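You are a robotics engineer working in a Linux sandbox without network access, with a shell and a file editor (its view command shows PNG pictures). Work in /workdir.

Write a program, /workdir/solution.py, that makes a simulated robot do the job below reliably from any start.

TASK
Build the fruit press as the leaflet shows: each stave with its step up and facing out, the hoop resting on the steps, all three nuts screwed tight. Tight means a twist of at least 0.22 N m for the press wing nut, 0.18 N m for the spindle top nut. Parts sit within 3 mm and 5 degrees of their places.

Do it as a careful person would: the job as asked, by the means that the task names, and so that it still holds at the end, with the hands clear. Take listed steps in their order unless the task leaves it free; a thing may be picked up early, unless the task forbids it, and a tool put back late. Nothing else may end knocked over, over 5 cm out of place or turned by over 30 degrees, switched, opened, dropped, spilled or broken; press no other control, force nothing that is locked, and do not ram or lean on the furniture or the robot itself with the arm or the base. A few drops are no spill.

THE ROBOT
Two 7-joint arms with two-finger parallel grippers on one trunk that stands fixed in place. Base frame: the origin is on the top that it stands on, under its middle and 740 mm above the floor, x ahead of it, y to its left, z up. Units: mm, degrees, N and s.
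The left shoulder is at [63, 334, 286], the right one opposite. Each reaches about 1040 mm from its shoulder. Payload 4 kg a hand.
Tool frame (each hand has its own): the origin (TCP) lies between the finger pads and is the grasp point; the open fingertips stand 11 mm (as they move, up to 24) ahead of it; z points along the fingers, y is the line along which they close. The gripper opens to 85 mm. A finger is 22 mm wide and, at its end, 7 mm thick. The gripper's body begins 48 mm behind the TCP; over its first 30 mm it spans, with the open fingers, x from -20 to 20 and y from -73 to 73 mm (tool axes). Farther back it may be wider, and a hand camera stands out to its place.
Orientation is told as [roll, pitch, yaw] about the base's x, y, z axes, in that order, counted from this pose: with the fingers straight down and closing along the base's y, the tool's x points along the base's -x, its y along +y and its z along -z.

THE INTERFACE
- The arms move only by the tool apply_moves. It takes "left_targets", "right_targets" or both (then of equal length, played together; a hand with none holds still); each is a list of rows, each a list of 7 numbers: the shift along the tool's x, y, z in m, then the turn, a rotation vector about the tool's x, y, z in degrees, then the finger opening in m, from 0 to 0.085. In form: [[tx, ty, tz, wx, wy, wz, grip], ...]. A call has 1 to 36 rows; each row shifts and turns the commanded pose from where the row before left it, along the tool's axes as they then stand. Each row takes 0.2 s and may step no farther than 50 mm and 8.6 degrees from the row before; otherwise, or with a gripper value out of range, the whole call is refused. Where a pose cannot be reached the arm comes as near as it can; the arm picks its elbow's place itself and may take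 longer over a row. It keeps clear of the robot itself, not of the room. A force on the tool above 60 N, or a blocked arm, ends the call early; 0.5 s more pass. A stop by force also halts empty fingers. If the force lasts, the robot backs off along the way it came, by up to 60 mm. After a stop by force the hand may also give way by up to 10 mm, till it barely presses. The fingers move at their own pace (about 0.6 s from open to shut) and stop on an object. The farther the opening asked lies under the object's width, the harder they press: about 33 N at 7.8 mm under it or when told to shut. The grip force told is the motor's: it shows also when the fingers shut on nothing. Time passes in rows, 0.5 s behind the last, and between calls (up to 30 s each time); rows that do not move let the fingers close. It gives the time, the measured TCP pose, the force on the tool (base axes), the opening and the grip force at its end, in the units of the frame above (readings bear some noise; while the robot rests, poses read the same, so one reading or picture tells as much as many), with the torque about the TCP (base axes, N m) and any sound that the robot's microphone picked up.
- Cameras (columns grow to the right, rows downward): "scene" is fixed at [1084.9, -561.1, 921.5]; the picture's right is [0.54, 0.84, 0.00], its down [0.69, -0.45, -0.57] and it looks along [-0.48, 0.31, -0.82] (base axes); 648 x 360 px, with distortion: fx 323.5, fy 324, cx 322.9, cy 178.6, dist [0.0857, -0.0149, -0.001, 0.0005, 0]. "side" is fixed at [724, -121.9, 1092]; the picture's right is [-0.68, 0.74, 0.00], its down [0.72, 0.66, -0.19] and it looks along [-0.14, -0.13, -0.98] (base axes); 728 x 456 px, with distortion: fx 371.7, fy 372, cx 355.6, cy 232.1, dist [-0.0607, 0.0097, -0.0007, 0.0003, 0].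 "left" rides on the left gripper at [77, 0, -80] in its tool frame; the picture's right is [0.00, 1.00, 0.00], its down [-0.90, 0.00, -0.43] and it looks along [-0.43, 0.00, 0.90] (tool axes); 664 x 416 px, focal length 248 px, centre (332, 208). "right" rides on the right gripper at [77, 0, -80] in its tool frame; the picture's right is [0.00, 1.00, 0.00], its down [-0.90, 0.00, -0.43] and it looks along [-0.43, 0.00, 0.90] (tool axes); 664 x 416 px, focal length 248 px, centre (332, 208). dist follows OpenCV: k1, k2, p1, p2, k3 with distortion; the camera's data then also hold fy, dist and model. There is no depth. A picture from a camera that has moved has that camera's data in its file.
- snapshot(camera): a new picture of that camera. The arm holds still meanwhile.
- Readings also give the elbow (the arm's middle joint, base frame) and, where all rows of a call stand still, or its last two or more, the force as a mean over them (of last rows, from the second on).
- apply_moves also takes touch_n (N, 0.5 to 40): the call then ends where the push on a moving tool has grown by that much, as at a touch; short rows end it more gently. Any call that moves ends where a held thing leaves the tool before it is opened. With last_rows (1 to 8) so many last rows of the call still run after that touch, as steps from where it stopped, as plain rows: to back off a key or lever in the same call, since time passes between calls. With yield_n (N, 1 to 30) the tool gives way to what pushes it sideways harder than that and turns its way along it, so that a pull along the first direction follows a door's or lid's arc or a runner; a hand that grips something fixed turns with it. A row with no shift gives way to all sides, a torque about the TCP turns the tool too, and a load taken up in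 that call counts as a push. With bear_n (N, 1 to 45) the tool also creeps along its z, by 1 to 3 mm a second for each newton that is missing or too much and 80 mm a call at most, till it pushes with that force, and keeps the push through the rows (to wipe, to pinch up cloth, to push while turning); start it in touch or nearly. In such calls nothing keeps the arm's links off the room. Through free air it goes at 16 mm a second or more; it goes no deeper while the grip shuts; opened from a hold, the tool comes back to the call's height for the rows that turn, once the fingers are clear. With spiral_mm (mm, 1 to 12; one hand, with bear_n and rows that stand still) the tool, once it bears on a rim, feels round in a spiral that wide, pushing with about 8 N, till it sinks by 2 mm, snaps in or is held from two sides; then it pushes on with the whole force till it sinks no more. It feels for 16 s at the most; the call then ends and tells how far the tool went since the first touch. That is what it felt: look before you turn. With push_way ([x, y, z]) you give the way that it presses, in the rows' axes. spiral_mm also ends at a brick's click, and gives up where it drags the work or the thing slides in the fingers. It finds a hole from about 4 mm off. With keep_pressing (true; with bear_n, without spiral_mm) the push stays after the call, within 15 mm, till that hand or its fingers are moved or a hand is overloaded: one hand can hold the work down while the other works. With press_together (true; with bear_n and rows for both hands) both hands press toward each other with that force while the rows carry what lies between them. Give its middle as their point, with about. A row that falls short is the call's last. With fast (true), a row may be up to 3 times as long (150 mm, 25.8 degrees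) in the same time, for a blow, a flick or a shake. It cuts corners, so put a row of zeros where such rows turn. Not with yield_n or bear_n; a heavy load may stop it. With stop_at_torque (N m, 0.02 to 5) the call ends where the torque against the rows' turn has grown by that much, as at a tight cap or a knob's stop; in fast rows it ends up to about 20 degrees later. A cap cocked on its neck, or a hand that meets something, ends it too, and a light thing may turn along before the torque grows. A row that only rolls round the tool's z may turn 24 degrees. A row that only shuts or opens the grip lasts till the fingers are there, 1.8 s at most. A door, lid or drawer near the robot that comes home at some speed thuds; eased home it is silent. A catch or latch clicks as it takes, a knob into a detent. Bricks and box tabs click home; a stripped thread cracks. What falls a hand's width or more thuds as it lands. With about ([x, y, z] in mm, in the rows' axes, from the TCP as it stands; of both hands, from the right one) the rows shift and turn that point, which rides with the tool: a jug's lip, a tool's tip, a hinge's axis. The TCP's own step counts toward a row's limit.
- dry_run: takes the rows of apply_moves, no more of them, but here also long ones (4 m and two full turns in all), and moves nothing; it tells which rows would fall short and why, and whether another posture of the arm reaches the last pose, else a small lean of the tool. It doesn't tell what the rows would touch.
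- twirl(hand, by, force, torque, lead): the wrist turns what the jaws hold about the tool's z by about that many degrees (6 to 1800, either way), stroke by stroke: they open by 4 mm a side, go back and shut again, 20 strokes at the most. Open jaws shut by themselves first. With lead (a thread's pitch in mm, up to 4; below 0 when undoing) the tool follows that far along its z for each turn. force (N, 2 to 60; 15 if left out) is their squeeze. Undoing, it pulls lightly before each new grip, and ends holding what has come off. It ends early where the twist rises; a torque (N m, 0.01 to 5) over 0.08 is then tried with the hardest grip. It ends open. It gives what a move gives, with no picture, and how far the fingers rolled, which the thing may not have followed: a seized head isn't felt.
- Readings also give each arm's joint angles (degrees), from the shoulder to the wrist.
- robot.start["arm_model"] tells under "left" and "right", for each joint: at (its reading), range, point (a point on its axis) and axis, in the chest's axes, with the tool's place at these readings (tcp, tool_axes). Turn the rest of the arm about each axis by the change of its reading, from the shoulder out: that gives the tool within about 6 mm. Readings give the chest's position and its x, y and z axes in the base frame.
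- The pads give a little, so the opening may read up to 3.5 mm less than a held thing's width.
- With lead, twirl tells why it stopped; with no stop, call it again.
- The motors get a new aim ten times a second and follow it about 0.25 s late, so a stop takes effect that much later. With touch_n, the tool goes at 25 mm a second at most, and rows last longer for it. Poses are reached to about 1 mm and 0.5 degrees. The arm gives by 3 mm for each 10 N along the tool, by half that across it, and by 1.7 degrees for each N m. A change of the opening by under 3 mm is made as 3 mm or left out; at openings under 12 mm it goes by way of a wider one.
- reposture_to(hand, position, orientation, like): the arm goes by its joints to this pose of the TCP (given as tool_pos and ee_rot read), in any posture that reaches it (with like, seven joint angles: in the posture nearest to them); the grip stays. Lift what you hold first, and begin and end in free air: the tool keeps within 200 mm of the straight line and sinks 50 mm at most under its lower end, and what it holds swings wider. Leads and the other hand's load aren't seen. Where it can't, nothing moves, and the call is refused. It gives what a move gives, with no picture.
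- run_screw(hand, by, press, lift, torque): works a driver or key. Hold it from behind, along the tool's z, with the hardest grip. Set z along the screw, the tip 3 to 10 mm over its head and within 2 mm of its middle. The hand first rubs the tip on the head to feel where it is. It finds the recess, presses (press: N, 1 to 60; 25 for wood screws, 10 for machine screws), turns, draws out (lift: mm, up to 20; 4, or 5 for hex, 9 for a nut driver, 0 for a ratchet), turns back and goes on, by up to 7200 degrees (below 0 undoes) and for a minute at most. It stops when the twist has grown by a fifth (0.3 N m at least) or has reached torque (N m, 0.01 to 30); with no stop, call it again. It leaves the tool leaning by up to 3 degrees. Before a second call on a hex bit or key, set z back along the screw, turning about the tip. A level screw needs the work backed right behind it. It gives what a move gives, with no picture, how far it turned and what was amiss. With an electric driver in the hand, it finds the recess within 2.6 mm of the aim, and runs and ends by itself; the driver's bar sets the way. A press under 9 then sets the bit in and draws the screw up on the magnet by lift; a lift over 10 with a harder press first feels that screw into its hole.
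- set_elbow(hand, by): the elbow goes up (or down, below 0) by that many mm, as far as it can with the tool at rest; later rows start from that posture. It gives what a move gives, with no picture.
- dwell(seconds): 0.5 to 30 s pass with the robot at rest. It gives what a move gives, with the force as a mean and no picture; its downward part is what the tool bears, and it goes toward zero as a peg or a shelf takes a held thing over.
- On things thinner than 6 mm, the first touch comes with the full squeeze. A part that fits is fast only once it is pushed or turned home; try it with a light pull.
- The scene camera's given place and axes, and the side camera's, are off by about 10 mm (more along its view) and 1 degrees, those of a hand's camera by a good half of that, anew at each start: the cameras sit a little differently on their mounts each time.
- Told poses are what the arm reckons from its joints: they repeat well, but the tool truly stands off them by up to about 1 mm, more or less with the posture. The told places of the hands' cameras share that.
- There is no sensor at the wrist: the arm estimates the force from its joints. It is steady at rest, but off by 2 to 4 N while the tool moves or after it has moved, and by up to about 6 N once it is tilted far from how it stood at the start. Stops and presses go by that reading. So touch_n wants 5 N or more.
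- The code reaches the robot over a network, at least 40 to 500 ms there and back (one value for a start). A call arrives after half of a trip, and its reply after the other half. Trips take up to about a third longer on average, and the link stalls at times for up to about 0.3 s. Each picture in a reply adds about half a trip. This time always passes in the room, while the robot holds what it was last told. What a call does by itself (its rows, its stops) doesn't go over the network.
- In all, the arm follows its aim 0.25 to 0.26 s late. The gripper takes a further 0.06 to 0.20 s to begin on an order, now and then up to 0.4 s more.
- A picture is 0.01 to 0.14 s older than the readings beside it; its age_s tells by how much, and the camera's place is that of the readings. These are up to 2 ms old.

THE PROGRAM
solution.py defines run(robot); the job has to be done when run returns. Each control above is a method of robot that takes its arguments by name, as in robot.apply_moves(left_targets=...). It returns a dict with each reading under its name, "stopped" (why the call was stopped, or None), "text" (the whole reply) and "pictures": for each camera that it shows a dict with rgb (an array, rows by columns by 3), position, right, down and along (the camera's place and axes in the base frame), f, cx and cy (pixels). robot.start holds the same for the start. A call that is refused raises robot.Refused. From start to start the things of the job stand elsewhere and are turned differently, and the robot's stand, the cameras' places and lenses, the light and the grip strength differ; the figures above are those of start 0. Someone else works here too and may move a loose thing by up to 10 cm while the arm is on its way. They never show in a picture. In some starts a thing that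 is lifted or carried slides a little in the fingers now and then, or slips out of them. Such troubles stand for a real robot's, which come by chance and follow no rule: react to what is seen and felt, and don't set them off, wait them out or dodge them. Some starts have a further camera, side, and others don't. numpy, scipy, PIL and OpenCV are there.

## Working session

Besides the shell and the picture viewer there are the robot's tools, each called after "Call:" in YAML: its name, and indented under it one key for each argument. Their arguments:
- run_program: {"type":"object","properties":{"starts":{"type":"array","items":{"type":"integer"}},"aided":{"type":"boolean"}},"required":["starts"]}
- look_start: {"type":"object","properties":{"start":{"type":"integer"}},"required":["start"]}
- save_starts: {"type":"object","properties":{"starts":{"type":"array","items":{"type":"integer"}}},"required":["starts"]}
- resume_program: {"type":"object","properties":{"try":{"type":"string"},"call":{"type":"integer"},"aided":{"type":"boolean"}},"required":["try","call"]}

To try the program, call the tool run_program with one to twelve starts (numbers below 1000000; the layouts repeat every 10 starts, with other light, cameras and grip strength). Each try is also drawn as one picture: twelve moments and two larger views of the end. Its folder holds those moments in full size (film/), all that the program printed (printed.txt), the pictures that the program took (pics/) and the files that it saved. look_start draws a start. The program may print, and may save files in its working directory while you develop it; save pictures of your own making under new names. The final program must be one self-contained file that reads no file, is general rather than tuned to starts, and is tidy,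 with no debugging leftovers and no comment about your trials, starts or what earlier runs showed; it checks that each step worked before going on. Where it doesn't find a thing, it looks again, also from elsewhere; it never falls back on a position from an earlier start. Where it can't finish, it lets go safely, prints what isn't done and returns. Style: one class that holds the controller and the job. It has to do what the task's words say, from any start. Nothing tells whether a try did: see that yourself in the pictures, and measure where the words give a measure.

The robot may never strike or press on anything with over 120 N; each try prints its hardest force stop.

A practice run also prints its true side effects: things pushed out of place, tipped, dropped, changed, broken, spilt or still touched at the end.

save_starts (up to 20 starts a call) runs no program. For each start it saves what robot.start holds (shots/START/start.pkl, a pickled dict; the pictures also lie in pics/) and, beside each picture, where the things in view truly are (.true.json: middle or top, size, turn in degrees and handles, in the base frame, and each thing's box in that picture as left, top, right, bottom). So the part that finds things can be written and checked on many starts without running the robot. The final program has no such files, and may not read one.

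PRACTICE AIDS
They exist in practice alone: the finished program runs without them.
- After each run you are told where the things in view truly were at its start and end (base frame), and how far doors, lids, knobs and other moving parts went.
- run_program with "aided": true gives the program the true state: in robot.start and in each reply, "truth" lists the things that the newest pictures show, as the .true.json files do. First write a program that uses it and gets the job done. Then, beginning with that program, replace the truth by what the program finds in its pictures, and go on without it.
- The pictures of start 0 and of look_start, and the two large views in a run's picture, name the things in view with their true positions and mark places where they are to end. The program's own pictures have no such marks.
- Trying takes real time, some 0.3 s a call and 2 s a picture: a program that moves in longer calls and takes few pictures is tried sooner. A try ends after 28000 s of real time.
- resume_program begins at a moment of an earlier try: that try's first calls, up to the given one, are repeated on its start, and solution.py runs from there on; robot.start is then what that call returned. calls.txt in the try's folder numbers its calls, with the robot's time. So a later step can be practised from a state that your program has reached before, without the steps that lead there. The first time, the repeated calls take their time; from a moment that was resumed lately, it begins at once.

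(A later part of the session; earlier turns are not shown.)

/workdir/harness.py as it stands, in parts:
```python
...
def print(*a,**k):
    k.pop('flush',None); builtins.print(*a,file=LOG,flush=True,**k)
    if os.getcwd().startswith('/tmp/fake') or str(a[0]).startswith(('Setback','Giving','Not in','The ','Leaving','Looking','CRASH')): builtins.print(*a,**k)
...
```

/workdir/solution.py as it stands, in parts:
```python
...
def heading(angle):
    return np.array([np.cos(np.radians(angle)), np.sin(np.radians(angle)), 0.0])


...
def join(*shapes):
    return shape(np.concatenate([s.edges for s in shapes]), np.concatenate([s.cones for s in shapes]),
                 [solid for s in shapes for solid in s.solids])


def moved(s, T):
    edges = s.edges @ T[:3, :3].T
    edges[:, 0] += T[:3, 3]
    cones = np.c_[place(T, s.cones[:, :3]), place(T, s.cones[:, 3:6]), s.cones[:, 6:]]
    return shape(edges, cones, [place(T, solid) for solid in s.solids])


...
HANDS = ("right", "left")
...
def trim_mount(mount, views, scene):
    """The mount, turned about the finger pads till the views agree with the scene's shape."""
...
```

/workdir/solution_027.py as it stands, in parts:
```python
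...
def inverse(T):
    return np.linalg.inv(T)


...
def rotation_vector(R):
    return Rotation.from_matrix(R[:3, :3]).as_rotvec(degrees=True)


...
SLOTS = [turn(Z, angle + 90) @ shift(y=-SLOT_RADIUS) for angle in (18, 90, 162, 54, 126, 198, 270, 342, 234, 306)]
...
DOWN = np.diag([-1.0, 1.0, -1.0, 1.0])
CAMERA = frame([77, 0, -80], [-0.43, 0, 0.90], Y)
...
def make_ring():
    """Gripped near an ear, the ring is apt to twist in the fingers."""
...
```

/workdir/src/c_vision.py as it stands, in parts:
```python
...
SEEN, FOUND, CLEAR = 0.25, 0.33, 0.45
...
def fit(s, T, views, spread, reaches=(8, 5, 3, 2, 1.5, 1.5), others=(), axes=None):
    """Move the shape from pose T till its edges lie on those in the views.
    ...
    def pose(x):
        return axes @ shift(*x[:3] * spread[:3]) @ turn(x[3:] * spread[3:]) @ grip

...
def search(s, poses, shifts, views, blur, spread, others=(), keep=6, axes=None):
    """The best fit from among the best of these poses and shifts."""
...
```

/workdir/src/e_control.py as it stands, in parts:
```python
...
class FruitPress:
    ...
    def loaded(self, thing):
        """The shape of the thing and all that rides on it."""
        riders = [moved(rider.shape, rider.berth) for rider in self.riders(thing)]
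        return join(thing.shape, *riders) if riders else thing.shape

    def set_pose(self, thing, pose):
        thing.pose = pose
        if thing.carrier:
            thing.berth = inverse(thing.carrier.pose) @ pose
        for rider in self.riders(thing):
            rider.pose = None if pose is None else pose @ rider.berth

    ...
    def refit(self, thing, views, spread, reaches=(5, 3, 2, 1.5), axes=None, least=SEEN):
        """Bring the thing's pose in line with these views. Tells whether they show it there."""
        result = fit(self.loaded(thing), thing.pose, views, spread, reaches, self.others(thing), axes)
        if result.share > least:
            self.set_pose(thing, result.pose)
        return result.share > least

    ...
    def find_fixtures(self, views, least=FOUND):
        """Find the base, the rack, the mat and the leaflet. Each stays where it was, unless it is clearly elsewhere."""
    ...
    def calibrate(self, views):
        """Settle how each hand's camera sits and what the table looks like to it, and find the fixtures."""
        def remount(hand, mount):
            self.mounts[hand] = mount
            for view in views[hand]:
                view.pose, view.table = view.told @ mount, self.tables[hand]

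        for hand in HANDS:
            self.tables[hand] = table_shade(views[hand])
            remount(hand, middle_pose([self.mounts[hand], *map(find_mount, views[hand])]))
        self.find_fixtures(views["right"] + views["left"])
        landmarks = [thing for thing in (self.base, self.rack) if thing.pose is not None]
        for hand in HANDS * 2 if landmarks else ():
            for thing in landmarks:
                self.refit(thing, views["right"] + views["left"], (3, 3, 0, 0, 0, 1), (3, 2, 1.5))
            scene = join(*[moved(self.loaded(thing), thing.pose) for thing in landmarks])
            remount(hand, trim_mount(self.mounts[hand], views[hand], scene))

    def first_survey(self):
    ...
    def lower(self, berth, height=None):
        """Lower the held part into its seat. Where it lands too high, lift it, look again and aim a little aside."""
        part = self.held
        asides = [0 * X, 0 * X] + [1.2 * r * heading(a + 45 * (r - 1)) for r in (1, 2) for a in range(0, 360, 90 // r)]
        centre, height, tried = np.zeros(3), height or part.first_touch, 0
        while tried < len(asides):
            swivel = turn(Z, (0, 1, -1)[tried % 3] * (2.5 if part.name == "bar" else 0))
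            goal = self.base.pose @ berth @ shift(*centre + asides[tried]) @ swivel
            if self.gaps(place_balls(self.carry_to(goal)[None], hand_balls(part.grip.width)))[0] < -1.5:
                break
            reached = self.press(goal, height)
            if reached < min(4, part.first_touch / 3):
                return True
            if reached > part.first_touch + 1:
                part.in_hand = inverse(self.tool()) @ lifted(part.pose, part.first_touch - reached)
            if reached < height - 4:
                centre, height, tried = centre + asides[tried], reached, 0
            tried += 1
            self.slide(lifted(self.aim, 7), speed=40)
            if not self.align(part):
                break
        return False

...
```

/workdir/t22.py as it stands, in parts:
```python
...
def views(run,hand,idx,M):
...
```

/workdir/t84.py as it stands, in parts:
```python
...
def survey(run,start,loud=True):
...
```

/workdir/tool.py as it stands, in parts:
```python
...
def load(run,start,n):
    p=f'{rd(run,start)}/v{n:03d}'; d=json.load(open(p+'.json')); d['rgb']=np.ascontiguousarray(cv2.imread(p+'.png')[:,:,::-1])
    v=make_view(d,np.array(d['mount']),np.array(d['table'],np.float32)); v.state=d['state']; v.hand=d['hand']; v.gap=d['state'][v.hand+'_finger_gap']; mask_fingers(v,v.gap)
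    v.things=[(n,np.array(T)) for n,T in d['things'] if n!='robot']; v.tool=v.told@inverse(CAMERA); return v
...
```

```bash
cd /workdir && cp solution_027.py solution.py && ls runs/029_start100 runs/029_start100/pics && cat runs/029_start100/printed.txt | grep -v "^right_\|^chest" | head -120; cat runs/029_start100/log.txt
```

```text
runs/029_start100:
calls.txt
film
film.png
log.txt
pics
printed.txt
solution.py
v000.json
v000.png
v001.json
v001.png
v002.json
v002.png

runs/029_start100/pics:
195_left.json
195_left.png
202_left.json
202_left.png
204_right.json
204_right.png
206_right.json
206_right.png
['arm_model', 'chest axes', 'chest position', 'clock', 'left_ee_rot', 'left_elbow', 'left_finger_force', 'left_finger_gap', 'left_ft_torque', 'left_joint angles', 'left_tool_pos', 'left_wrist_force', 'pictures', 'right_ee_rot', 'right_elbow', 'right_finger_force', 'right_finger_gap', 'right_ft_torque', 'right_joint angles', 'right_tool_pos', 'right_wrist_force', 'stopped', 'taken', 'text'] ['left']
taken 

clock: 408.3
left_tool_pos: [510.3, -158.6, 139.2]
left_ee_rot: [-0.1, -7.9, -103.4]
left_wrist_force: [0.2, 0.8, 1.7]
left_ft_torque: [-0.44, 0.01, 0.15]
left_finger_gap: 12.0
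left_finger_force: 44.4
left_joint angles: [60.3, 58.1, 44.2, 53.4, -44.9, 78.5, -100.7]
left_elbow: [245.0, 21.1, 504.0]
left joints allow a turn about the tool's z of: [310.0, -80.0]

clock: 410.3
left_tool_pos: [510.3, -158.6, 129.1]
left_ee_rot: [-0.1, -7.9, -103.4]
left_wrist_force: [0.3, 1.5, 2.5]
left_ft_torque: [-0.37, 0.04, 0.3]
left_finger_gap: 12.0
left_finger_force: 44.7
left_joint angles: [60.2, 58.7, 43.7, 54.1, -45.0, 77.4, -100.4]
left_elbow: [246.1, 20.0, 501.0]
left joints allow a turn about the tool's z of: [310.0, -80.0]
stopped in row 7 (left hand): the force on the tool changed by as much as was asked; the commanded pose now lies on the row's line, as far along as the tool got 

clock: 411.9
left_tool_pos: [510.4, -158.6, 129.2]
left_ee_rot: [-0.1, -7.9, -103.4]
left_wrist_force: [0.5, 1.3, 1.8]
left_mean force: [0.48, 1.3, 1.95]
left_ft_torque: [-0.36, 0.0, 0.3]
left_finger_gap: 12.0
left_finger_force: 44.7
left_joint angles: [60.3, 58.6, 43.7, 54.2, -45.0, 77.3, -100.3]
left_elbow: [244.9, 20.0, 500.9]

clock: 413.5
left_tool_pos: [510.5, -158.7, 129.1]
left_ee_rot: [-0.2, -7.8, -103.4]
left_wrist_force: [-1.3, 3.1, 13.7]
left_ft_torque: [-0.06, 0.25, 0.26]
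left_finger_gap: 12.0
left_finger_force: 45.1
left_joint angles: [60.2, 58.7, 43.7, 53.9, -44.8, 77.5, -100.5]
left_elbow: [245.9, 19.0, 499.9]
left joints allow a turn about the tool's z of: [310.0, -80.0]

clock: 414.6
left_tool_pos: [510.6, -158.9, 129.1]
left_ee_rot: [0.0, -7.9, -103.4]
left_wrist_force: [-1.6, 3.4, 18.9]
left_mean force: [-1.62, 3.32, 18.67]
left_ft_torque: [0.0, 0.26, 0.27]
left_finger_gap: 12.0
left_finger_force: 45.1
left_joint angles: [60.3, 58.7, 43.6, 54.1, -44.8, 77.2, -100.4]
left_elbow: [246.0, 20.0, 501.1]
left joints allow a turn about the tool's z of: [310.0, -80.0]

#1 t408.3 l run.job 1 at [ 510.3 -158.6  139.2] [  -0.1   -7.9 -103.4] F [0.2 0.8 1.7] Tz 0.15 gap 12.0 44.4 J [  60   58   44   53  -45   78 -101]
#2 t410.3 l run.job 10 7 at [ 510.3 -158.6  129.1] [  -0.1   -7.9 -103.4] F [0.3 1.5 2.5] Tz 0.3 gap 12.0 44.7 J [  60   59   44   54  -45   77 -100] 
      >> ["stopped in row 7 (left hand): the force on the tool changed by as much as was asked; the commanded pose now lies on the row's line, as far along as the tool got"]
#3 t411.9 l run.job 1 at [ 510.4 -158.6  129.2] [  -0.1   -7.9 -103.4] F [0.5 1.3 1.8] Tz 0.3 gap 12.0 44.7 J [  60   59   44   54  -45   77 -100]
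#4 t413.5 l run.job 5 20 at [ 510.5 -158.7  129.1] [  -0.2   -7.8 -103.4] F [-1.3  3.1 13.7] Tz 0.26 gap 12.0 45.1 J [  60   59   44   54  -45   78 -100]
#5 t414.6 l run.job 3 at [ 510.6 -158.9  129.1] [   0.    -7.9 -103.4] F [-1.6  3.4 18.9] Tz 0.27 gap 12.0 45.1 J [  60   59   44   54  -45   77 -100]
#6 snap v000
#7 t417.8 r job.travel 12 at [ 447.5 -279.1  258.7] [  2.5 -45.   63. ] F [-0.5 -0.5  1.5] Tz -0.13 gap 85.1 0.0 J [-26  15   1 119 -53  63 -57]
#8 snap v001
#9 t419.7 r job.travel 5 at [ 520.4 -280.3  227.1] [ -2.9 -45.  102. ] F [-0.7 -1.8  2.8] Tz -0.25 gap 85.1 0.0 J [-21  38  -4  86 -38  82 -47]
#10 snap v002
```

View /workdir/runs/029_start100/film.png

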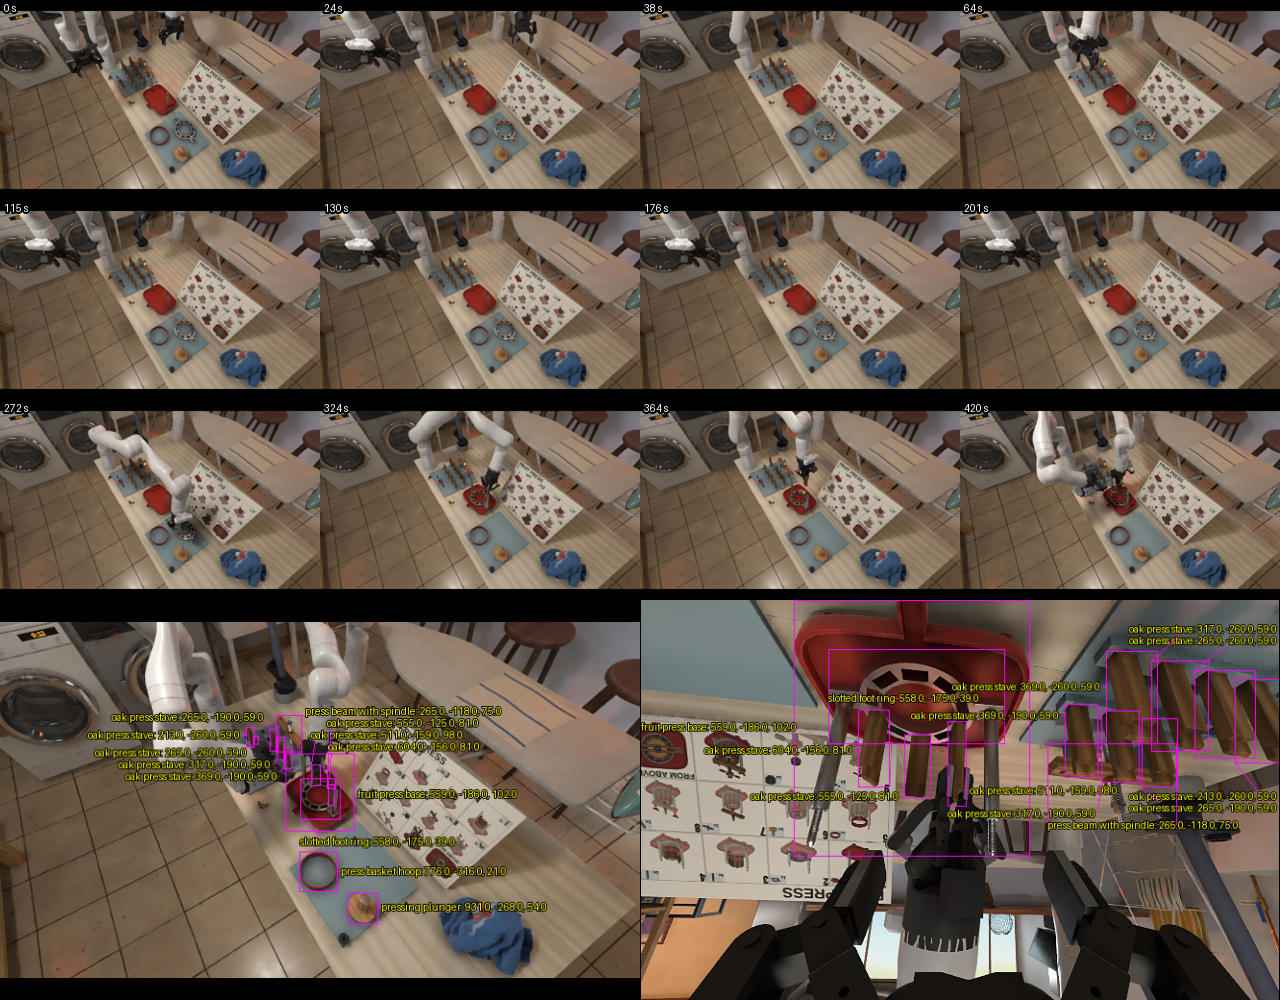

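```bash
cd /workdir && python - <<'EOF'
import cv2, numpy as np
a=[cv2.imread(f'runs/029_start100/v00{i}.png') for i in range(3)]
a[1]=a[1][::-1,::-1]; a[2]=a[2][::-1,::-1]
def z(im,x0,y0,x1,y1,k): return cv2.resize(im[y0:y1,x0:x1],None,fx=k,fy=k,interpolation=cv2.INTER_CUBIC)
o=np.hstack([z(a[1],232,100,432,380,3),z(a[2],232,100,432,380,3)])
o=np.clip(255*(o/255.)**0.6,0,255).astype(np.uint8)
cv2.imwrite('v/s100_close.png',o)
EOF
grep -n "first_touch\|def make_stave" src/b_parts.py src/d_grips.py | head -20; grep -n "def make_stave" -A22 src/*.py | cut -d- -f3- | head -60; cmp solution.py solution_027.py && echo final_in_place
```

```text
src/d_grips.py:20:def make_part(thing, grips, twins, stands, seat, first_touch, lift, cradles=(), torque=0, rack=None, berth=None,
src/d_grips.py:24:    It is let go `release` above its seat, is brought `lift` above that place and meets the press `first_touch`
src/d_grips.py:31:                       stands=[grounded(thing.shape, T) for T in stands], seat=seat, first_touch=first_touch,
src/d_grips.py:114:def make_stave(rack, berth):
src/d_grips.py:114:def make_stave(rack, berth):
    lying = combined(combined(spun(90, 180), leans(X, 90)), spun(10, 180))
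    thing = make_thing("stave", stave_shape(), "oak", (0, 0, 51), 22, spun(15, 180) + lying,
                       attitudes(15, spun(45, 180)), [turn(axis, 180) for axis in (X, Y, Z)], 28)
    grips = pinches((0, 0, 80), Y, -Z, 12, both_ways(0, 8, 16, 24, 32), (22, 14, 7), both_ways(0, 4), spare=6)
    for closing, width in ((X, 24), (Y, 12)):
        grips += pinches((0, 0, 66), closing, -Z, width, both_ways(45, 60), (5, 2), both_ways(0, 7), 6, -1, 2)
    return make_part(thing, grips, spun(360), spun(30), None, RING_HEIGHT, 110, rack=rack, berth=berth)


def make_hoop():
    """Only a deep grip keeps the hoop level. The inner finger then ends on the staves, just before the hoop is home."""
    thing = make_thing("hoop", tube(52, 55.8, 0, HOOP_HEIGHT), "red", (0, 0, HOOP_HEIGHT / 2), 60, spun(360),
                       attitudes(15, spun(360)))
    grips = [grip for bites, cost in (((12.5,), 0), ((8, 4), 3)) for grip in pinches(
        (53.5, 0, 22), X, -Z, 4, both_ways(0, 10, 20, 30, 40), bites, steepest=20, cost=cost)]
    return make_part(thing, grips, combined(spun(20), leans(X, 0, 180)), spun(360), shift(z=PAN_FLOOR + STAVE_STEP),
                     STAVE_HEIGHT - STAVE_STEP - 7, 88, release=7)


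def make_plunger():
    thing = make_thing("plunger", plunger_shape(), "oak", (0, 0, 15), 39, spun(360) + combined(leans(X, 9), spun(45)),
                       attitudes(12, spun(360)))
final_in_place
```

View /workdir/v/s100_close.png

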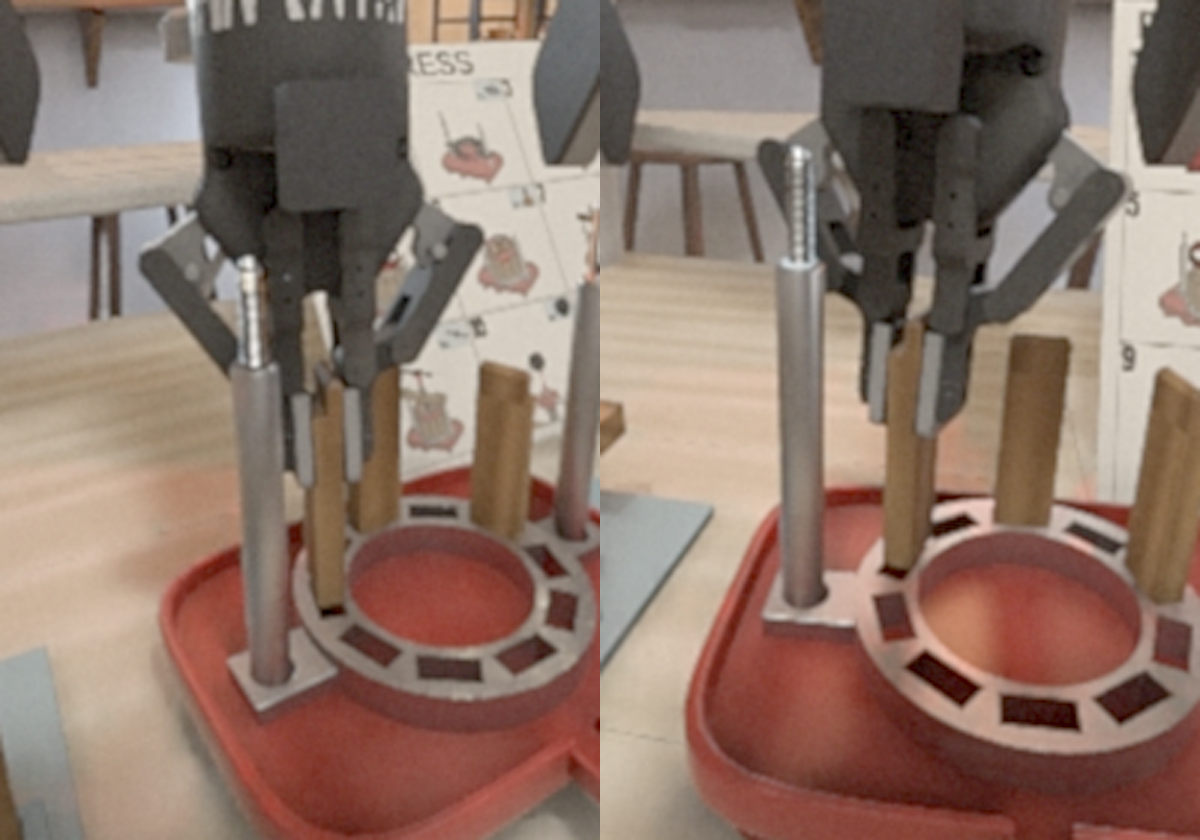

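```bash
cd /workdir && export OMP_NUM_THREADS=1 && cat t84.py | head -50; cat t86.py | head -60; grep -n "SLOTS =\|RING_HEIGHT\|PAN_FLOOR =" src/b_parts.py | head
```

```text
from tool import *
import pickle,time
class R:
    Refused=ValueError
    start=pickle.load(open('/workdir/shots/0/start.pkl','rb'))
def pic(run,start,name):
    p=f'{rd(run,start)}/pics/{name}'; d=json.load(open(p+'.json')); d['rgb']=np.ascontiguousarray(cv2.imread(p+'.png')[:,:,::-1]); return d
def names(run,start): return sorted(os.path.basename(f)[:-4] for f in glob.glob(rd(run,start)+'/pics/*.png') if 'left' in f or 'right' in f)
def mk(p,run,start,n,gap=85.3):
    h=n.split('_')[1]; v=make_view(pic(run,start,n),p.mounts[h],p.tables.get(h)); mask_fingers(v,gap); v.tool=v.told@inverse(CAMERA); v.name=n; return v
def survey(run,start,loud=True):
    p=FruitPress(R); N=names(run,start)[:12]
    p.mounts={h:find_mount(make_view(pic(run,start,'000_'+h))) for h in HANDS}
    views={h:[mk(p,run,start,n) for n in N if h in n] for h in HANDS}
    if loud:
        for h in HANDS: print(h,[v.name for v in views[h]],*[f'\n   {show(find_mount(v))}' for v in views[h]])
    p.calibrate(views)
    print(start,'mounts',{h:show(p.mounts[h]) for h in HANDS},[(t.name,show(t.pose)) for t in p.fixtures])
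    return p,views
m0=S.match
def loudmatch(thing,s,point,turns,views,others):
    r=m0(thing,s,point,turns,views,others); print(f'      match {thing.name} near {np.round(point).astype(int).tolist()} {r.share:.2f} n{r.count} {show(r.pose)}'); return r
if __name__=='__main__':
    S.match=loudmatch
    p,views=survey(27,100)
    for t in p.fixtures:
        if t.pose is not None:
            for v in views['left']+views['right']:
                r=fit(p.loaded(t),t.pose,[v],(3,3,0,0,0,1),(3,2,1.5),p.others(t)); print(t.name,v.name,f'{r.share:.2f} n{r.count}',delta(t.pose,r.pose))
    pickle.dump((p.mounts,p.tables,[t.pose for t in p.fixtures]),open('/tmp/s100.pkl','wb'))
from t84 import *
m0,m1,tables,poses=pickle.load(open('/tmp/s100.pkl','rb'))
def setread(p,v,gap):
    T=v.tool; r=dict(p.readings); h=p.hand
    r[h+'_tool_pos']=T[:3,3].tolist(); r[h+'_ee_rot']=Rotation.from_matrix((T@DOWN)[:3,:3]).as_euler('xyz',degrees=True).tolist(); r[h+'_finger_gap']=gap; r[h+'_finger_force']=33
    p.readings=r
    if p.held: p.held.pose=p.tool()@p.held.in_hand
ims=[]
for label,m in (('untrimmed',m0),('trimmed',m1)):
    print(label)
    p=FruitPress(R); p.mounts=dict(m); p.tables=tables; p.hand='left'
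    for t,T in zip(p.fixtures,poses): p.set_pose(t,T)
    p.ring.carrier=p.base; p.set_pose(p.ring,p.base.pose@p.ring.seat)
    seats=p.ring.seat@SLOTS
    near=lambda xy:min(p.staves,key=lambda s:distance(s.pose[:2,3],xy))
    a,b,c=near((161,-260)),near((213,-190)),near(mk(p,27,100,'189_left').tool[:2,3]); print(show(mk(p,27,100,'189_left').tool@DOWN),show(mk(p,27,100,'185_left').tool@DOWN))
    for s,xy in ((a,(604,-156)),(b,(554,-125))):
        s.carrier=p.base; p.set_pose(s,min(p.base.pose@seats,key=lambda T:distance(T[:2,3],xy)))
    v=mk(p,27,100,'185_left',24); p.refit(p.rack,[v],(3,3,0,0,0,1)); p.refit(c,[v],(3,3,.2,1,1,3),axes=shift(*middle_of(c))); print(' stave',show(c.pose))
    v=mk(p,27,100,'189_left',12); setread(p,v,12); c.carrier=None; c.in_hand=inverse(v.tool)@lifted(c.pose,30); c.in_hand[1,3]=0; p.held=c; c.grip=Record(width=12,rough=False,pose=inverse(c.in_hand)); setread(p,v,12); p.check_hold(v)
    ims.append(draw(v,[(c.shape,c.pose)],(332,260),(50,60),7)); print(' after lift',show(inverse(c.grip.pose)@inverse(c.in_hand)),show(c.grip.pose@DOWN))
    for n in [x for x in names(27,100) if '192'<=x[:3]<='245']:
        v=mk(p,27,100,n,12); setread(p,v,12); p.look=lambda:v
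        c.seat=min(seats,key=lambda T:distance((p.base.pose@T)[:2,3],c.pose[:2,3]))
        ok=p.align(c); off=inverse(p.base.pose@c.seat)@c.pose
        print('  ',n,ok,'off',show(off),'hand',show(inverse(c.grip.pose)@inverse(c.in_hand)),'base',show(p.base.pose))
        if n in('194_left','199_left'): ims.append(draw(v,[(c.shape,c.pose),(p.ring.shape,p.ring.pose)],(332,200),(50,60),7))
sheet([cv2.resize(i,None,fx=.7,fy=.7) for i in ims],3)
8:MAT_TOP, BLOCK_TOP, RAIL_TOP, PAN_FLOOR = 8.0, 18.0, 20.0, 30.0
10:RING_HEIGHT, SLOT_RADIUS = 17.0, 50.0
17:SLOTS = [turn(Z, angle + 90) @ shift(y=-SLOT_RADIUS) for angle in (18, 90, 162, 54, 126, 198, 270, 342, 234, 306)]
18:RACK_SLOTS = [shift(x, y, MAT_TOP) for x in range(-104, 105, 52) for y in (-35, 35)]
39:    slot = rim(rectangle(24, 12), RING_HEIGHT, hole=True)
41:    return join(tube(40, 63, 0, RING_HEIGHT), ear, moved(ear, turn(Z, 180)), *[moved(slot, T) for T in SLOTS])
```

```bash
cd /workdir && export OMP_NUM_THREADS=1 && cat > t89.py <<'EOF'
import json,glob,pickle,numpy as np
exec(open('solution_027.py').read())
np.set_printoptions(precision=1,suppress=True,linewidth=200)
m0,m1,tables,poses=pickle.load(open('s100.pkl','rb'))
print('base',poses[0][:3,3],rotation_vector(poses[0]))
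ring=make_ring()
for S in SLOTS[:5]: print('slot',(poses[0]@ring.seat@S)[:3,3])
for f in sorted(glob.glob('runs/027_start100/pics/*_left.json')):
    n=int(f.split('/')[-1].split('_')[0])
    if 160<n<330:
        d=json.load(open(f)); C=np.eye(4); C[:3,0]=d['right']; C[:3,1]=d['down']; C[:3,2]=d['along']; C[:3,3]=d['position']
        T=C@inverse(CAMERA); print(n,T[:3,3],Rotation.from_matrix((T@DOWN)[:3,:3]).as_euler('xyz',degrees=True))
EOF
python t89.py
```

```text
base [ 558.1 -175.8    0. ] [0.  0.  4.9]
slot [ 604.2 -156.4   30. ]
slot [ 553.8 -126.    30. ]
slot [ 509.4 -164.5   30. ]
slot [ 583.9 -133.    30. ]
slot [ 525.4 -138.1   30. ]
185 [ 161.8 -190.1  144.9] [-0.1 -8.2 -0.2]
189 [ 162.2 -189.8  120.4] [ 0.4 -8.   1.4]
192 [ 511.6 -162.4  228. ] [   0.    -8.1 -103.4]
194 [ 510.2 -160.   138.7] [  -0.1   -7.9 -103.4]
199 [ 511.4 -160.8  129.2] [  -0.7   -7.8 -103.3]
203 [ 511.1 -160.4  129.1] [  -0.2   -7.9 -103.4]
207 [ 510.  -161.3  128.9] [  -0.2   -7.9 -103.4]
211 [ 512.9 -160.8  129.2] [  -0.2   -7.9 -103.4]
216 [ 511.4 -159.   129. ] [   0.2   -8.  -103.9]
220 [ 509.7 -159.8  129.1] [  -0.3   -7.8 -103.9]
224 [ 512.  -161.8  129. ] [  -0.3   -7.8 -103.9]
228 [ 514.1 -161.   128.8] [   0.1   -8.  -103.9]
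233 [ 513.3 -158.9  128.8] [  -0.4   -7.8 -103.8]
237 [ 511.1 -157.8  128.9] [   0.1   -7.9 -104.4]
241 [ 509.9 -157.4  128.9] [  -0.4   -7.8 -103.8]
245 [ 508.9 -159.4  129. ] [   0.1   -7.9 -104.4]
249 [ 508.9 -159.8  129. ] [  -0.2   -7.3 -104.3]
254 [ 510.8 -162.4  128.8] [  -0.6   -8.1 -104.3]
257 [ 511.  -160.2  225.9] [  -0.1   -7.8 -104.3]
259 [ 511.1 -158.8  139.2] [  -0.2   -7.7 -104.3]
263 [ 511.5 -160.4  128.9] [  -0.4   -7.9 -104.3]
267 [ 510.7 -158.   128.9] [  -0.3   -7.6 -104.3]
272 [ 510.5 -161.6  128.8] [  -0.4   -8.  -104.3]
276 [ 512.4 -159.4  128.7] [   0.1   -7.6 -104.4]
280 [ 511.3 -158.6  128.5] [  -0.5   -8.  -104.8]
284 [ 510.1 -158.8  128.5] [  -0.4   -7.4 -104.3]
288 [ 509.6 -158.8  128.8] [  -0.1   -8.1 -104.3]
293 [ 509.3 -160.1  128.7] [  -0.3   -7.9 -104.8]
297 [ 511.5 -159.1  128.6] [  -0.3   -7.8 -104.3]
301 [ 510.  -158.4  128.6] [  -0.3   -7.7 -104.6]
305 [ 508.  -158.1  129. ] [  -0.3   -7.7 -104.7]
309 [ 511.9 -161.4  128.4] [  -0.5   -8.  -104.6]
313 [ 511.7 -160.2  128.5] [  -0.3   -7.4 -104.6]
318 [ 511.9 -157.7  128.6] [  -0.5   -7.9 -104.5]
322 [ 510.  -156.4  128.7] [  -0.1   -7.9 -104.6]
326 [ 508.5 -157.   128.6] [  -0.6   -7.9 -105. ]
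```

```bash
cd /workdir && export OMP_NUM_THREADS=1 && cp s100.pkl /tmp/s100.pkl && sed -i "s/'192'<=x\[:3\]<='245'/'192'<=x[:3]<='207'/" t86.py && time python t86.py; tail -30 tool.py
```

```text
untrimmed
[162.2, -189.8, 120.4] rpy [0.4, -8.0, 1.4] [161.8, -190.1, 144.9] rpy [-0.1, -8.2, -0.2]
 stave [162.2, -189.5, 8.0] rpy [0.4, -0.1, 1.6]
 after lift [-0.0, 0.0, -0.7] rpy [0.2, 0.0, -0.0] [0.2, -0.0, 82.4] rpy [0.0, -7.8, -0.1]
   192_left True off [0.7, 1.4, 114.6] rpy [0.2, -0.3, -0.0] hand [0.1, 0.1, -1.0] rpy [0.2, 0.0, 0.1] base [559.2, -173.3, 0.0] rpy [0.0, 0.0, 4.7]
   194_left True off [-1.6, -0.6, 25.1] rpy [0.3, -0.1, 0.1] hand [0.2, 0.0, -1.2] rpy [0.5, 0.0, 0.1] base [559.4, -173.7, 0.0] rpy [0.0, 0.0, 4.7]
   199_left True off [-1.7, -0.1, 15.6] rpy [-0.4, 0.0, 0.1] hand [0.3, -0.0, -1.2] rpy [0.3, 0.0, 0.2] base [559.3, -174.1, 0.0] rpy [0.0, 0.0, 4.8]
   203_left True off [-1.6, 0.3, 15.4] rpy [0.1, -0.1, 0.2] hand [0.4, -0.0, -1.3] rpy [0.3, 0.0, 0.3] base [559.2, -173.9, 0.0] rpy [0.0, 0.0, 4.8]
   207_left True off [-0.1, -0.6, 15.2] rpy [0.1, -0.1, 0.3] hand [0.5, -0.0, -1.4] rpy [0.4, 0.1, 0.3] base [559.3, -173.7, 0.0] rpy [0.0, 0.0, 4.7]
trimmed
[162.2, -189.8, 120.4] rpy [0.4, -8.0, 1.4] [161.8, -190.1, 144.9] rpy [-0.1, -8.2, -0.2]
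 stave [163.1, -189.6, 8.0] rpy [0.4, -0.2, 1.4]
 after lift [-0.1, 0.1, -0.9] rpy [0.1, 0.0, -0.0] [-0.7, -0.1, 82.4] rpy [0.1, -7.8, 0.1]
   192_left True off [0.1, 1.5, 114.1] rpy [0.2, -0.3, -0.0] hand [-0.3, 0.2, -1.4] rpy [0.2, 0.0, 0.1] base [558.7, -174.7, 0.0] rpy [0.0, 0.0, 4.6]
   194_left True off [-1.9, -0.5, 24.6] rpy [0.3, -0.2, -0.2] hand [-0.2, 0.2, -1.6] rpy [0.5, 0.0, 0.1] base [559.0, -174.5, 0.0] rpy [0.0, 0.0, 4.8]
   199_left True off [-1.7, -0.2, 15.0] rpy [-0.4, -0.0, -0.0] hand [-0.1, 0.1, -1.7] rpy [0.3, 0.0, 0.2] base [559.1, -174.6, 0.0] rpy [0.0, 0.0, 4.8]
   203_left True off [-1.7, 0.3, 14.9] rpy [0.0, -0.1, 0.1] hand [0.0, 0.1, -1.8] rpy [0.3, 0.0, 0.3] base [558.9, -174.6, 0.0] rpy [0.0, 0.0, 4.8]
   207_left True off [-0.3, -0.5, 14.7] rpy [0.1, -0.1, 0.2] hand [0.1, 0.1, -1.8] rpy [0.4, 0.0, 0.4] base [559.0, -174.5, 0.0] rpy [0.0, 0.0, 4.7]
    H,W=v.rgb.shape[:2]; x0,y0,x1,y1=0,0,W,H
    if centre is not None:
        c=project(v,np.array(centre,float)) if len(centre)==3 else np.array(centre); hx,hy=(half,half) if np.isscalar(half) else half
        x0,y0=int(np.clip(c[0]-hx,0,W-2*hx)),int(np.clip(c[1]-hy,0,H-2*hy)); x1,y1=x0+2*hx,y0+2*hy
    im=cv2.resize(np.clip(v.rgb[y0:y1,x0:x1,::-1]*gain,0,255).astype(np.uint8),None,fx=zoom,fy=zoom,interpolation=cv2.INTER_CUBIC)
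    for i,(s,T) in enumerate(items):
        P,_=visible_edges(s,T,v.pose[:3,3],[o for j,o in enumerate(items) if j!=i] if len(items)>3 else ()); px=project(v,place(T,P))
        for p in px[in_sight(v,px)] if len(px) else (): cv2.circle(im,tuple(np.int32((p+.5-(x0,y0))*zoom)),1 if zoom>1.5 else 0,[(0,255,0),(255,0,255),(255,255,0)][i%3 if len(items)<4 else 0],-1)
    return im
def sheet(ims,cols,name='/tmp/o.png'):
    h,w=max(i.shape[0] for i in ims),max(i.shape[1] for i in ims); rows=-(-len(ims)//cols); o=np.zeros((rows*h,cols*w,3),np.uint8)
    for k,i in enumerate(ims): o[k//cols*h:k//cols*h+i.shape[0],k%cols*w:k%cols*w+i.shape[1]]=i
    cv2.imwrite(name,o)
def held(v,name): return min((T for n,T in v.things if n==name),key=lambda T:distance(middle_of(TH[name],T),v.tool[:3,3]))
import re
def episodes(run,start,name):
    """per hold: picture numbers of the check_holds, and the log lines"""
    out=[]; cur=None; last=None
    for l in open(rd(run,start)+'/log.txt'):
        if l.startswith('PLAN'):
            cur=Record(name=' '.join(l.split()[1:3]).replace(' right','').replace(' left',''),plan=l,views=[],lines=[]); out.append(cur)
        m=re.search(r'snap v(\d+)',l)
        if m: last=int(m.group(1))
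        if cur:
            cur.lines.append(l)
            if 'check_hold' in l and l.startswith('      '): cur.views.append(last)
    return [e for e in out if e.name==name and e.views]
def tool_of(line):
    a=[np.array(x.split(),float) for x in re.findall(r'\[([-\d. ]+)\]',line.split(' at ')[1])[:2]]
    return shift(*a[0])@turn(Z,a[1][2])@turn(Y,a[1][1])@turn(X,a[1][0])@DOWN
real	0m9.861s
user	0m9.777s
sys	0m0.108s
```

```bash
cd /workdir && grep -n "def find_mount" -A62 src/d_arm.py | cut -d- -f2- | cut -c1-125; grep -n "def stave_shape" -A10 src/b_parts.py; cat t85.py; for s in 90 91 92 93 94 95 96 97 98 99; do grep -h "PRESSED stave" runs/026_start$s/log.txt | awk '{printf "%s ", $4}'; echo; done
```

```text
168:def find_mount(view):
    """How a hand camera sits off its told place, judged by where it sees the open fingers."""
    view, pads = altered(view, pose=CAMERA, free=np.ones_like(view.free), slopes={}), pad_shape()
    depths = [shift(*depth * CAMERA[:3, 2]) for depth in range(-39, 40, 3)]
    shifts = grid(20, 1.5) @ CAMERA[:3, :3].T
    depth, across = divmod(sweep(pads, depths, shifts, [view], 2).argmax(), len(shifts))
    pose = shift(*shifts[across]) @ depths[depth]
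    for reaches in ((5, 3, 2, 1.5), (1.5, 1.2)):
        pose = fit(pads, pose, [view], (3, 3, 3, 1, 1, 1), reaches).pose
    return inverse(CAMERA) @ inverse(pose) @ CAMERA


def middle_pose(poses):
    middle = np.median([(*T[:3, 3], *rotation_vector(T)) for T in poses], axis=0)
    return shift(*middle[:3]) @ turn(middle[3:])


def trim_mount(mount, views, scene):
    """The mount, turned about the finger pads till the views agree with the scene's shape."""
    pads, errors, weights = shift(z=-7), [], []
    for view in views:
        axes = view.told @ inverse(CAMERA) @ pads
        result = fit(scene, np.eye(4), [view], (0, 0, 0, 0.3, 0.3, 0.3), (3, 2, 1.5), axes=axes)
        errors.append(rotation_vector(inverse(axes) @ result.pose @ axes))
        weights.append(result.share * result.count + 1e-6)
    error = about(pads[:3, 3], turn(np.average(errors, axis=0, weights=weights)))
    return inverse(CAMERA) @ inverse(error) @ CAMERA @ mount


def overview_poses(arm, slew):
    """Tool poses from which the hand's camera sees the table from high above, the inmost two first."""
    side, poses = -np.sign(arm.points[1, 1]), []
    for azimuth, radius, roll, slant in ((55, 480, -70, 0), (55, 470, 80, 0), (25, 560, 0, 20), (-5, 430, 80, 0),
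                                         (20, 400, 0, -15), (-5, 450, -70, 0)):
        out = heading(side * (azimuth + slew))
        eye = arm.points[1] * (1, 1, 0) + radius * out + 490 * Z
        poses.append(frame(eye, np.tan(np.radians(slant)) * out - Z, heading(bearing(out) + side * roll - 90)))
    return within_reach(arm, np.array(poses) @ inverse(CAMERA), 300, 700)


def rest_pose(arm):
    azimuth = 35 * np.sign(arm.points[1, 1])
    return shift(*arm.points[1, :2], 400) @ turn(Z, azimuth) @ shift(400) @ turn(Z, 180) @ DOWN


def rest_posture(arm):
    return elbow_up(arm, rest_pose(arm)[None])


def stroke(tool):
    """From this tool pose half a turn to the right, and back to the middle of it."""
    return [tool @ turn(Z, angle) for angle in (90, 180, 90)]
44:def stave_shape():
45-    plank, tongue, tip = rectangle(24, 12), rectangle(24, 6, y=3), rectangle(19.6, 1.6, y=3)
46-    s = join(polytope(tier(rectangle(21, 9), 0), tier(plank, 2.5), tier(plank, STAVE_STEP), step=2),
47-             polytope(tier(tongue, STAVE_STEP), tier(tongue, 98), tier(tip, STAVE_HEIGHT), step=2))
48-    seam = np.isclose(s.edges[:, 0, 2], STAVE_STEP) & (s.edges[:, 0, 1] > 0.1)
49-    return shape(s.edges[~seam], solids=s.solids)
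50-
51-
52-def plunger_shape():
53-    return join(rod(39.4, 39.4, 0, 15.6), rod(12.3, 12.3, 15.6, 89, ends=()), rod(12.35, 12.35, 89, 92))
54-
from t84 import *
def trial(run,start):
    p=FruitPress(R); N=names(run,start)[:12]
    p.mounts={h:find_mount(make_view(pic(run,start,'000_'+h))) for h in HANDS}
    views={h:[mk(p,run,start,n) for n in N if h in n] for h in HANDS}; allv=views['right']+views['left']
    def remount(hand, mount):
        p.mounts[hand] = mount
        for view in views[hand]: view.pose, view.table = view.told @ mount, p.tables[hand]
    for hand in HANDS:
        p.tables[hand] = table_shade(views[hand]); remount(hand, middle_pose([p.mounts[hand], *map(find_mount, views[hand])]))
    m0=dict(p.mounts); p.find_fixtures(allv,0.2)
    def shares(): return ' '.join('--' if t.pose is None else f'{fit(p.loaded(t),t.pose,allv,(2,2,0,0,0,1),(3,2,1.5)).share:.2f}' for t in p.fixtures)
    out=[shares()]; L=[p.base,p.rack]; tr=[]
    for k in range(4):
        for hand in HANDS:
            for t in L: p.refit(t,allv,(3,3,0,0,0,1),(3,2,1.5),least=0.15)
            scene=join(*[moved(p.loaded(t),t.pose) for t in L]); remount(hand,trim_mount(p.mounts[hand],views[hand],scene))
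        if k in(1,3): out.append(shares()); tr.append(' '.join(str(np.round(rotation_vector(p.mounts[h]@inverse(m0[h])),2).tolist()) for h in HANDS))
    print(start,' | '.join(out),'|',' | '.join(tr),flush=True); return p,m0
if __name__=='__main__':
    p,m0=trial(27,100); pickle.dump((m0,p.mounts,p.tables,[t.pose for t in p.fixtures]),open('/tmp/s100.pkl','wb'))
    for r,s in [(27,s) for s in range(101,110)]+[(26,90)]: trial(r,s)
-0.5 -0.2 -0.5 -0.1 -0.3 16.2 16.1 16.0 -0.7 0.2 -0.7 -0.5 -0.2 
-0.2 -0.9 -0.1 -1.2 -0.5 0.1 -0.7 -0.3 -0.3 -0.5 
-0.4 -0.3 -0.9 0.4 36.1 18.8 19.6 16.6 15.1 16.7 15.0 14.8 16.8 14.8 14.7 15.0 15.0 15.1 20.0 17.0 15.4 15.0 14.8 14.8 11.3 16.0 16.4 16.2 16.5 16.3 16.3 16.0 16.0 16.5 16.8 16.7 16.3 16.5 16.7 16.2 16.4 15.7 15.8 15.4 14.9 15.2 14.4 14.5 14.0 -1.2 16.9 17.1 16.1 16.6 16.1 -0.9 -1.1 2.4 -0.6 -0.4 -0.6 
0.3 0.1 -0.5 -0.3 -0.3 -0.5 0.4 -0.5 -0.4 -0.1 
-0.5 0.0 0.0 -0.3 -1.1 -1.3 -0.5 -0.5 -1.2 -0.1 
-1.0 -1.2 -0.6 -0.9 -0.8 -2.1 -0.7 -0.5 -0.2 -0.1 
-0.3 -0.7 -0.4 -0.8 -0.8 -0.2 -0.3 -0.9 -0.5 -0.2 
-0.8 -1.1 -0.9 -1.2 -0.6 -0.7 -1.2 -1.3 -1.3 -1.0 
0.2 -0.8 -1.0 -0.4 -0.2 -0.4 0.1 -0.6 -0.2 0.3 
-0.4 -0.3 -0.4 -1.0 0.0 0.2 -0.1 -0.3 -0.2 -0.3 
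```

```bash
cd /workdir && export OMP_NUM_THREADS=1 && grep -n -B3 -A2 "SEEN, FOUND, CLEAR" src/c_vision.py; for r in 026 027; do for d in runs/${r}_start*; do echo -n "$(basename $d) $(stat -c %y $d/solution.py | cut -c12-16)-$(stat -c %y $d/film.png | cut -c12-16) n=$(wc -l < $d/calls.txt); "; done; echo; done; grep -h "==== end" runs/026_start*/log.txt; head -12 tool.py
python - <<'EOF'
import re
p='src/e_control.py'; s=open(p).read()
a='''        asides = [0 * X, 0 * X] + [1.2 * r * heading(a + 45 * (r - 1)) for r in (1, 2) for a in range(0, 360, 90 // r)]
'''
b='''        asides = [0 * X, 0 * X] + [1.2 * r * heading(a + 45 * (r - 1))
                                   for r in (1, 2, 3) for a in range(0, 360, 90 // r)]
'''
assert s.count(a)==1; s=s.replace(a,b)
a='''        self.find_fixtures(views["right"] + views["left"])
        landmarks = [thing for thing in (self.base, self.rack) if thing.pose is not None]
        for hand in HANDS * 2 if landmarks else ():
            for thing in landmarks:
                self.refit(thing, views["right"] + views["left"], (3, 3, 0, 0, 0, 1), (3, 2, 1.5))
            scene = join(*[moved(self.loaded(thing), thing.pose) for thing in landmarks])
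            remount(hand, trim_mount(self.mounts[hand], views[hand], scene))
'''
b='''        both = views["right"] + views["left"]
        self.find_fixtures(both, FAINT)
        landmarks = [thing for thing in (self.base, self.rack) if thing.pose is not None]
        for hand in HANDS * 2 if landmarks else ():
            for thing in landmarks:
                self.refit(thing, both, (3, 3, 0, 0, 0, 1), (3, 2, 1.5), least=FAINT)
            scene = join(*[moved(self.loaded(thing), thing.pose) for thing in landmarks])
            remount(hand, trim_mount(self.mounts[hand], views[hand], scene))
        for thing in self.fixtures:
            if thing.pose is not None and not self.refit(thing, both, (2, 2, 0, 0, 0, 1), (3, 2, 1.5), least=FOUND):
                self.set_pose(thing, None)
'''
assert s.count(a)==1; s=s.replace(a,b)
open(p,'w').write(s)
EOF
```

```text
8-
9-# The share of a shape's edges that has to show: of a thing that is expected there, of one that is sought,
10-# and to end the search.
11:SEEN, FOUND, CLEAR = 0.25, 0.33, 0.45
12-
13-
026_start90 02:39-00:00 n=744; 026_start91 02:40-00:00 n=617; 026_start92 02:39-00:00 n=993; 026_start93 02:40-00:00 n=621; 026_start94 02:40-00:00 n=578; 026_start95 02:40-00:00 n=716; 026_start96 02:40-00:00 n=612; 026_start97 02:39-00:00 n=761; 026_start98 02:39-00:00 n=657; 026_start99 02:40-00:00 n=664; 
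027_start100 04:09-00:00 n=877; 027_start101 04:09-00:00 n=618; 027_start102 04:09-00:00 n=796; 027_start103 04:09-00:00 n=547; 027_start104 04:08-00:00 n=640; 027_start105 04:09-00:00 n=1234; 027_start106 04:09-00:00 n=569; 027_start107 04:08-00:00 n=648; 027_start108 04:09-00:00 n=571; 027_start109 04:09-00:00 n=665; 
==== end 2010.5 real 3679 cpu 418
==== end 1603.8 real 3103 cpu 270
==== end 2338.8 real 4446 cpu 420
==== end 1517.7 real 3125 cpu 384
==== end 1630.3 real 3100 cpu 271
==== end 1817.6 real 3393 cpu 393
==== end 1619.3 real 3193 cpu 293
==== end 2226.0 real 3922 cpu 562
==== end 1738.3 real 3265 cpu 306
==== end 1605.5 real 3081 cpu 302
"""offline helpers for the logged pictures"""
import sys, json, os, types, numpy as np, cv2, glob
S=types.ModuleType('S'); exec(compile(''.join(open(f).read() for f in sorted(glob.glob('/workdir/src/[a-y]_*.py'))),'src','exec'),S.__dict__)
globals().update({k:v for k,v in vars(S).items() if not k.startswith('__')})
np.set_printoptions(precision=1,suppress=True,linewidth=200)
def show(T): return 'None' if T is None else f'{np.round(T[:3,3],1).tolist()} rpy {np.round(Rotation.from_matrix(T[:3,:3]).as_euler("xyz",degrees=True),1).tolist()}'
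def delta(A,B): return f'{np.round((B-A)[:3,3],1).tolist()} {np.round(rotation_vector(B@inverse(A)),1).tolist()}'
_f=make_fixtures(); TH={t.name:t for t in [*_f,make_ring(),make_stave(_f[1],RACK_SLOTS[0]),make_hoop(),make_plunger(),make_beam(_f[1]),make_wing_nut(82),make_bar(),make_top_nut()]}
def rd(run,start): return f'/workdir/runs/{run:03d}_start{start}'
def load(run,start,n):
    p=f'{rd(run,start)}/v{n:03d}'; d=json.load(open(p+'.json')); d['rgb']=np.ascontiguousarray(cv2.imread(p+'.png')[:,:,::-1])
    v=make_view(d,np.array(d['mount']),np.array(d['table'],np.float32)); v.state=d['state']; v.hand=d['hand']; v.gap=d['state'][v.hand+'_finger_gap']; mask_fingers(v,v.gap)
```

```bash
cd /workdir && export OMP_NUM_THREADS=1 && python - <<'EOF'
p='src/c_vision.py'; s=open(p).read()
a='''# The share of a shape's edges that has to show: of a thing that is expected there, of one that is sought,
# and to end the search.
SEEN, FOUND, CLEAR = 0.25, 0.33, 0.45
'''
b='''# The share of a shape's edges that has to show: before the cameras are trimmed, of a thing that is expected there,
# of one that is sought, and to end the search.
FAINT, SEEN, FOUND, CLEAR = 0.2, 0.25, 0.33, 0.45
'''
assert s.count(a)==1; open(p,'w').write(s.replace(a,b))
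EOF
awk 'length>120' src/*.py
cat > t90.py <<'EOF'
from t84 import *
for r,s in [(27,100),(26,90),(27,102),(27,103),(27,105),(27,101),(27,104),(27,106),(27,107),(27,108),(27,109)]:
    t=time.time()
    import io,contextlib
    with contextlib.redirect_stdout(io.StringIO()): p,views=survey(r,s,False)
    allv=views['right']+views['left']
    print(s,*['MISSING '+x.name if x.pose is None else f'{x.name} {x.pose[:2,3]} {rotation_vector(x.pose)[2]:.1f} {fit(p.loaded(x),x.pose,allv,(2,2,0,0,0,1),(3,2,1.5)).share:.2f};' for x in p.fixtures],f'{time.time()-t:.0f}s',flush=True)
EOF
timeout 330 python t90.py
```

```text
100 base [ 558.1 -175.9] 4.9 0.44; rack [ 265.4 -226.2] -0.0 0.41; mat [ 841.9 -238.5] 3.1 0.54; leaflet [817.7 -41.2] 4.1 0.47; 30s
90 base [ 558.3 -175.2] 5.0 0.44; rack [ 265.9 -225. ] -0.1 0.41; mat [ 842.8 -237.3] 3.0 0.56; leaflet [817.9 -40. ] 3.8 0.40; 28s
102 base [ 564.2 -190.1] -5.2 0.50; rack [ 261.2 -205.2] 2.0 0.45; mat [ 844.5 -224.3] 177.6 0.58; leaflet [826.6 -49.5] -0.2 0.45; 30s
103 base [ 554.6 -159.5] -0.6 0.52; rack [ 266.7 -223.3] -5.0 0.48; mat [ 824.4 -220.4] -0.4 0.59; leaflet [836.9 -49.1] 1.7 0.46; 31s
105 base [ 550.4 -169.3] 0.1 0.45; rack [ 270.6 -222.6] -0.9 0.39; mat [ 835.4 -231. ] 0.0 0.55; leaflet [805.7 -54.1] -3.5 0.40; 30s
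101 base [ 558.6 -166.1] 2.7 0.53; rack [ 264.2 -224.7] -0.2 0.52; mat [ 842.4 -231.6] 177.9 0.52; leaflet [833.2 -32.9] -2.2 0.46; 31s
104 base [ 550.8 -169.4] 0.1 0.45; rack [ 268.7 -227.3] 1.6 0.42; mat [ 845.8 -224.4] 2.0 0.57; leaflet [824.5 -59.7] 1.0 0.41; 33s
106 base [368.5 131.3] 42.1 0.63; rack [ 180.3 -115.3] 41.5 0.60; mat [620.4 288.1] 41.5 0.62; leaflet [485.4 411.1] 46.2 0.43; 32s
107 base [ 551.5 -183.8] -9.6 0.55; rack [ 268.2 -212.3] -0.7 0.47; mat [ 835.1 -250.9] -1.0 0.58; leaflet [819.8 -55.9] -3.0 0.47; 34s
108 base [ 549.8 -168.4] -0.0 0.57; rack [ 265.3 -224.9] -0.0 0.49; mat [ 834.9 -229.4] 179.9 0.58; leaflet [810.7 -29.5] 1.3 0.39; 34s
```

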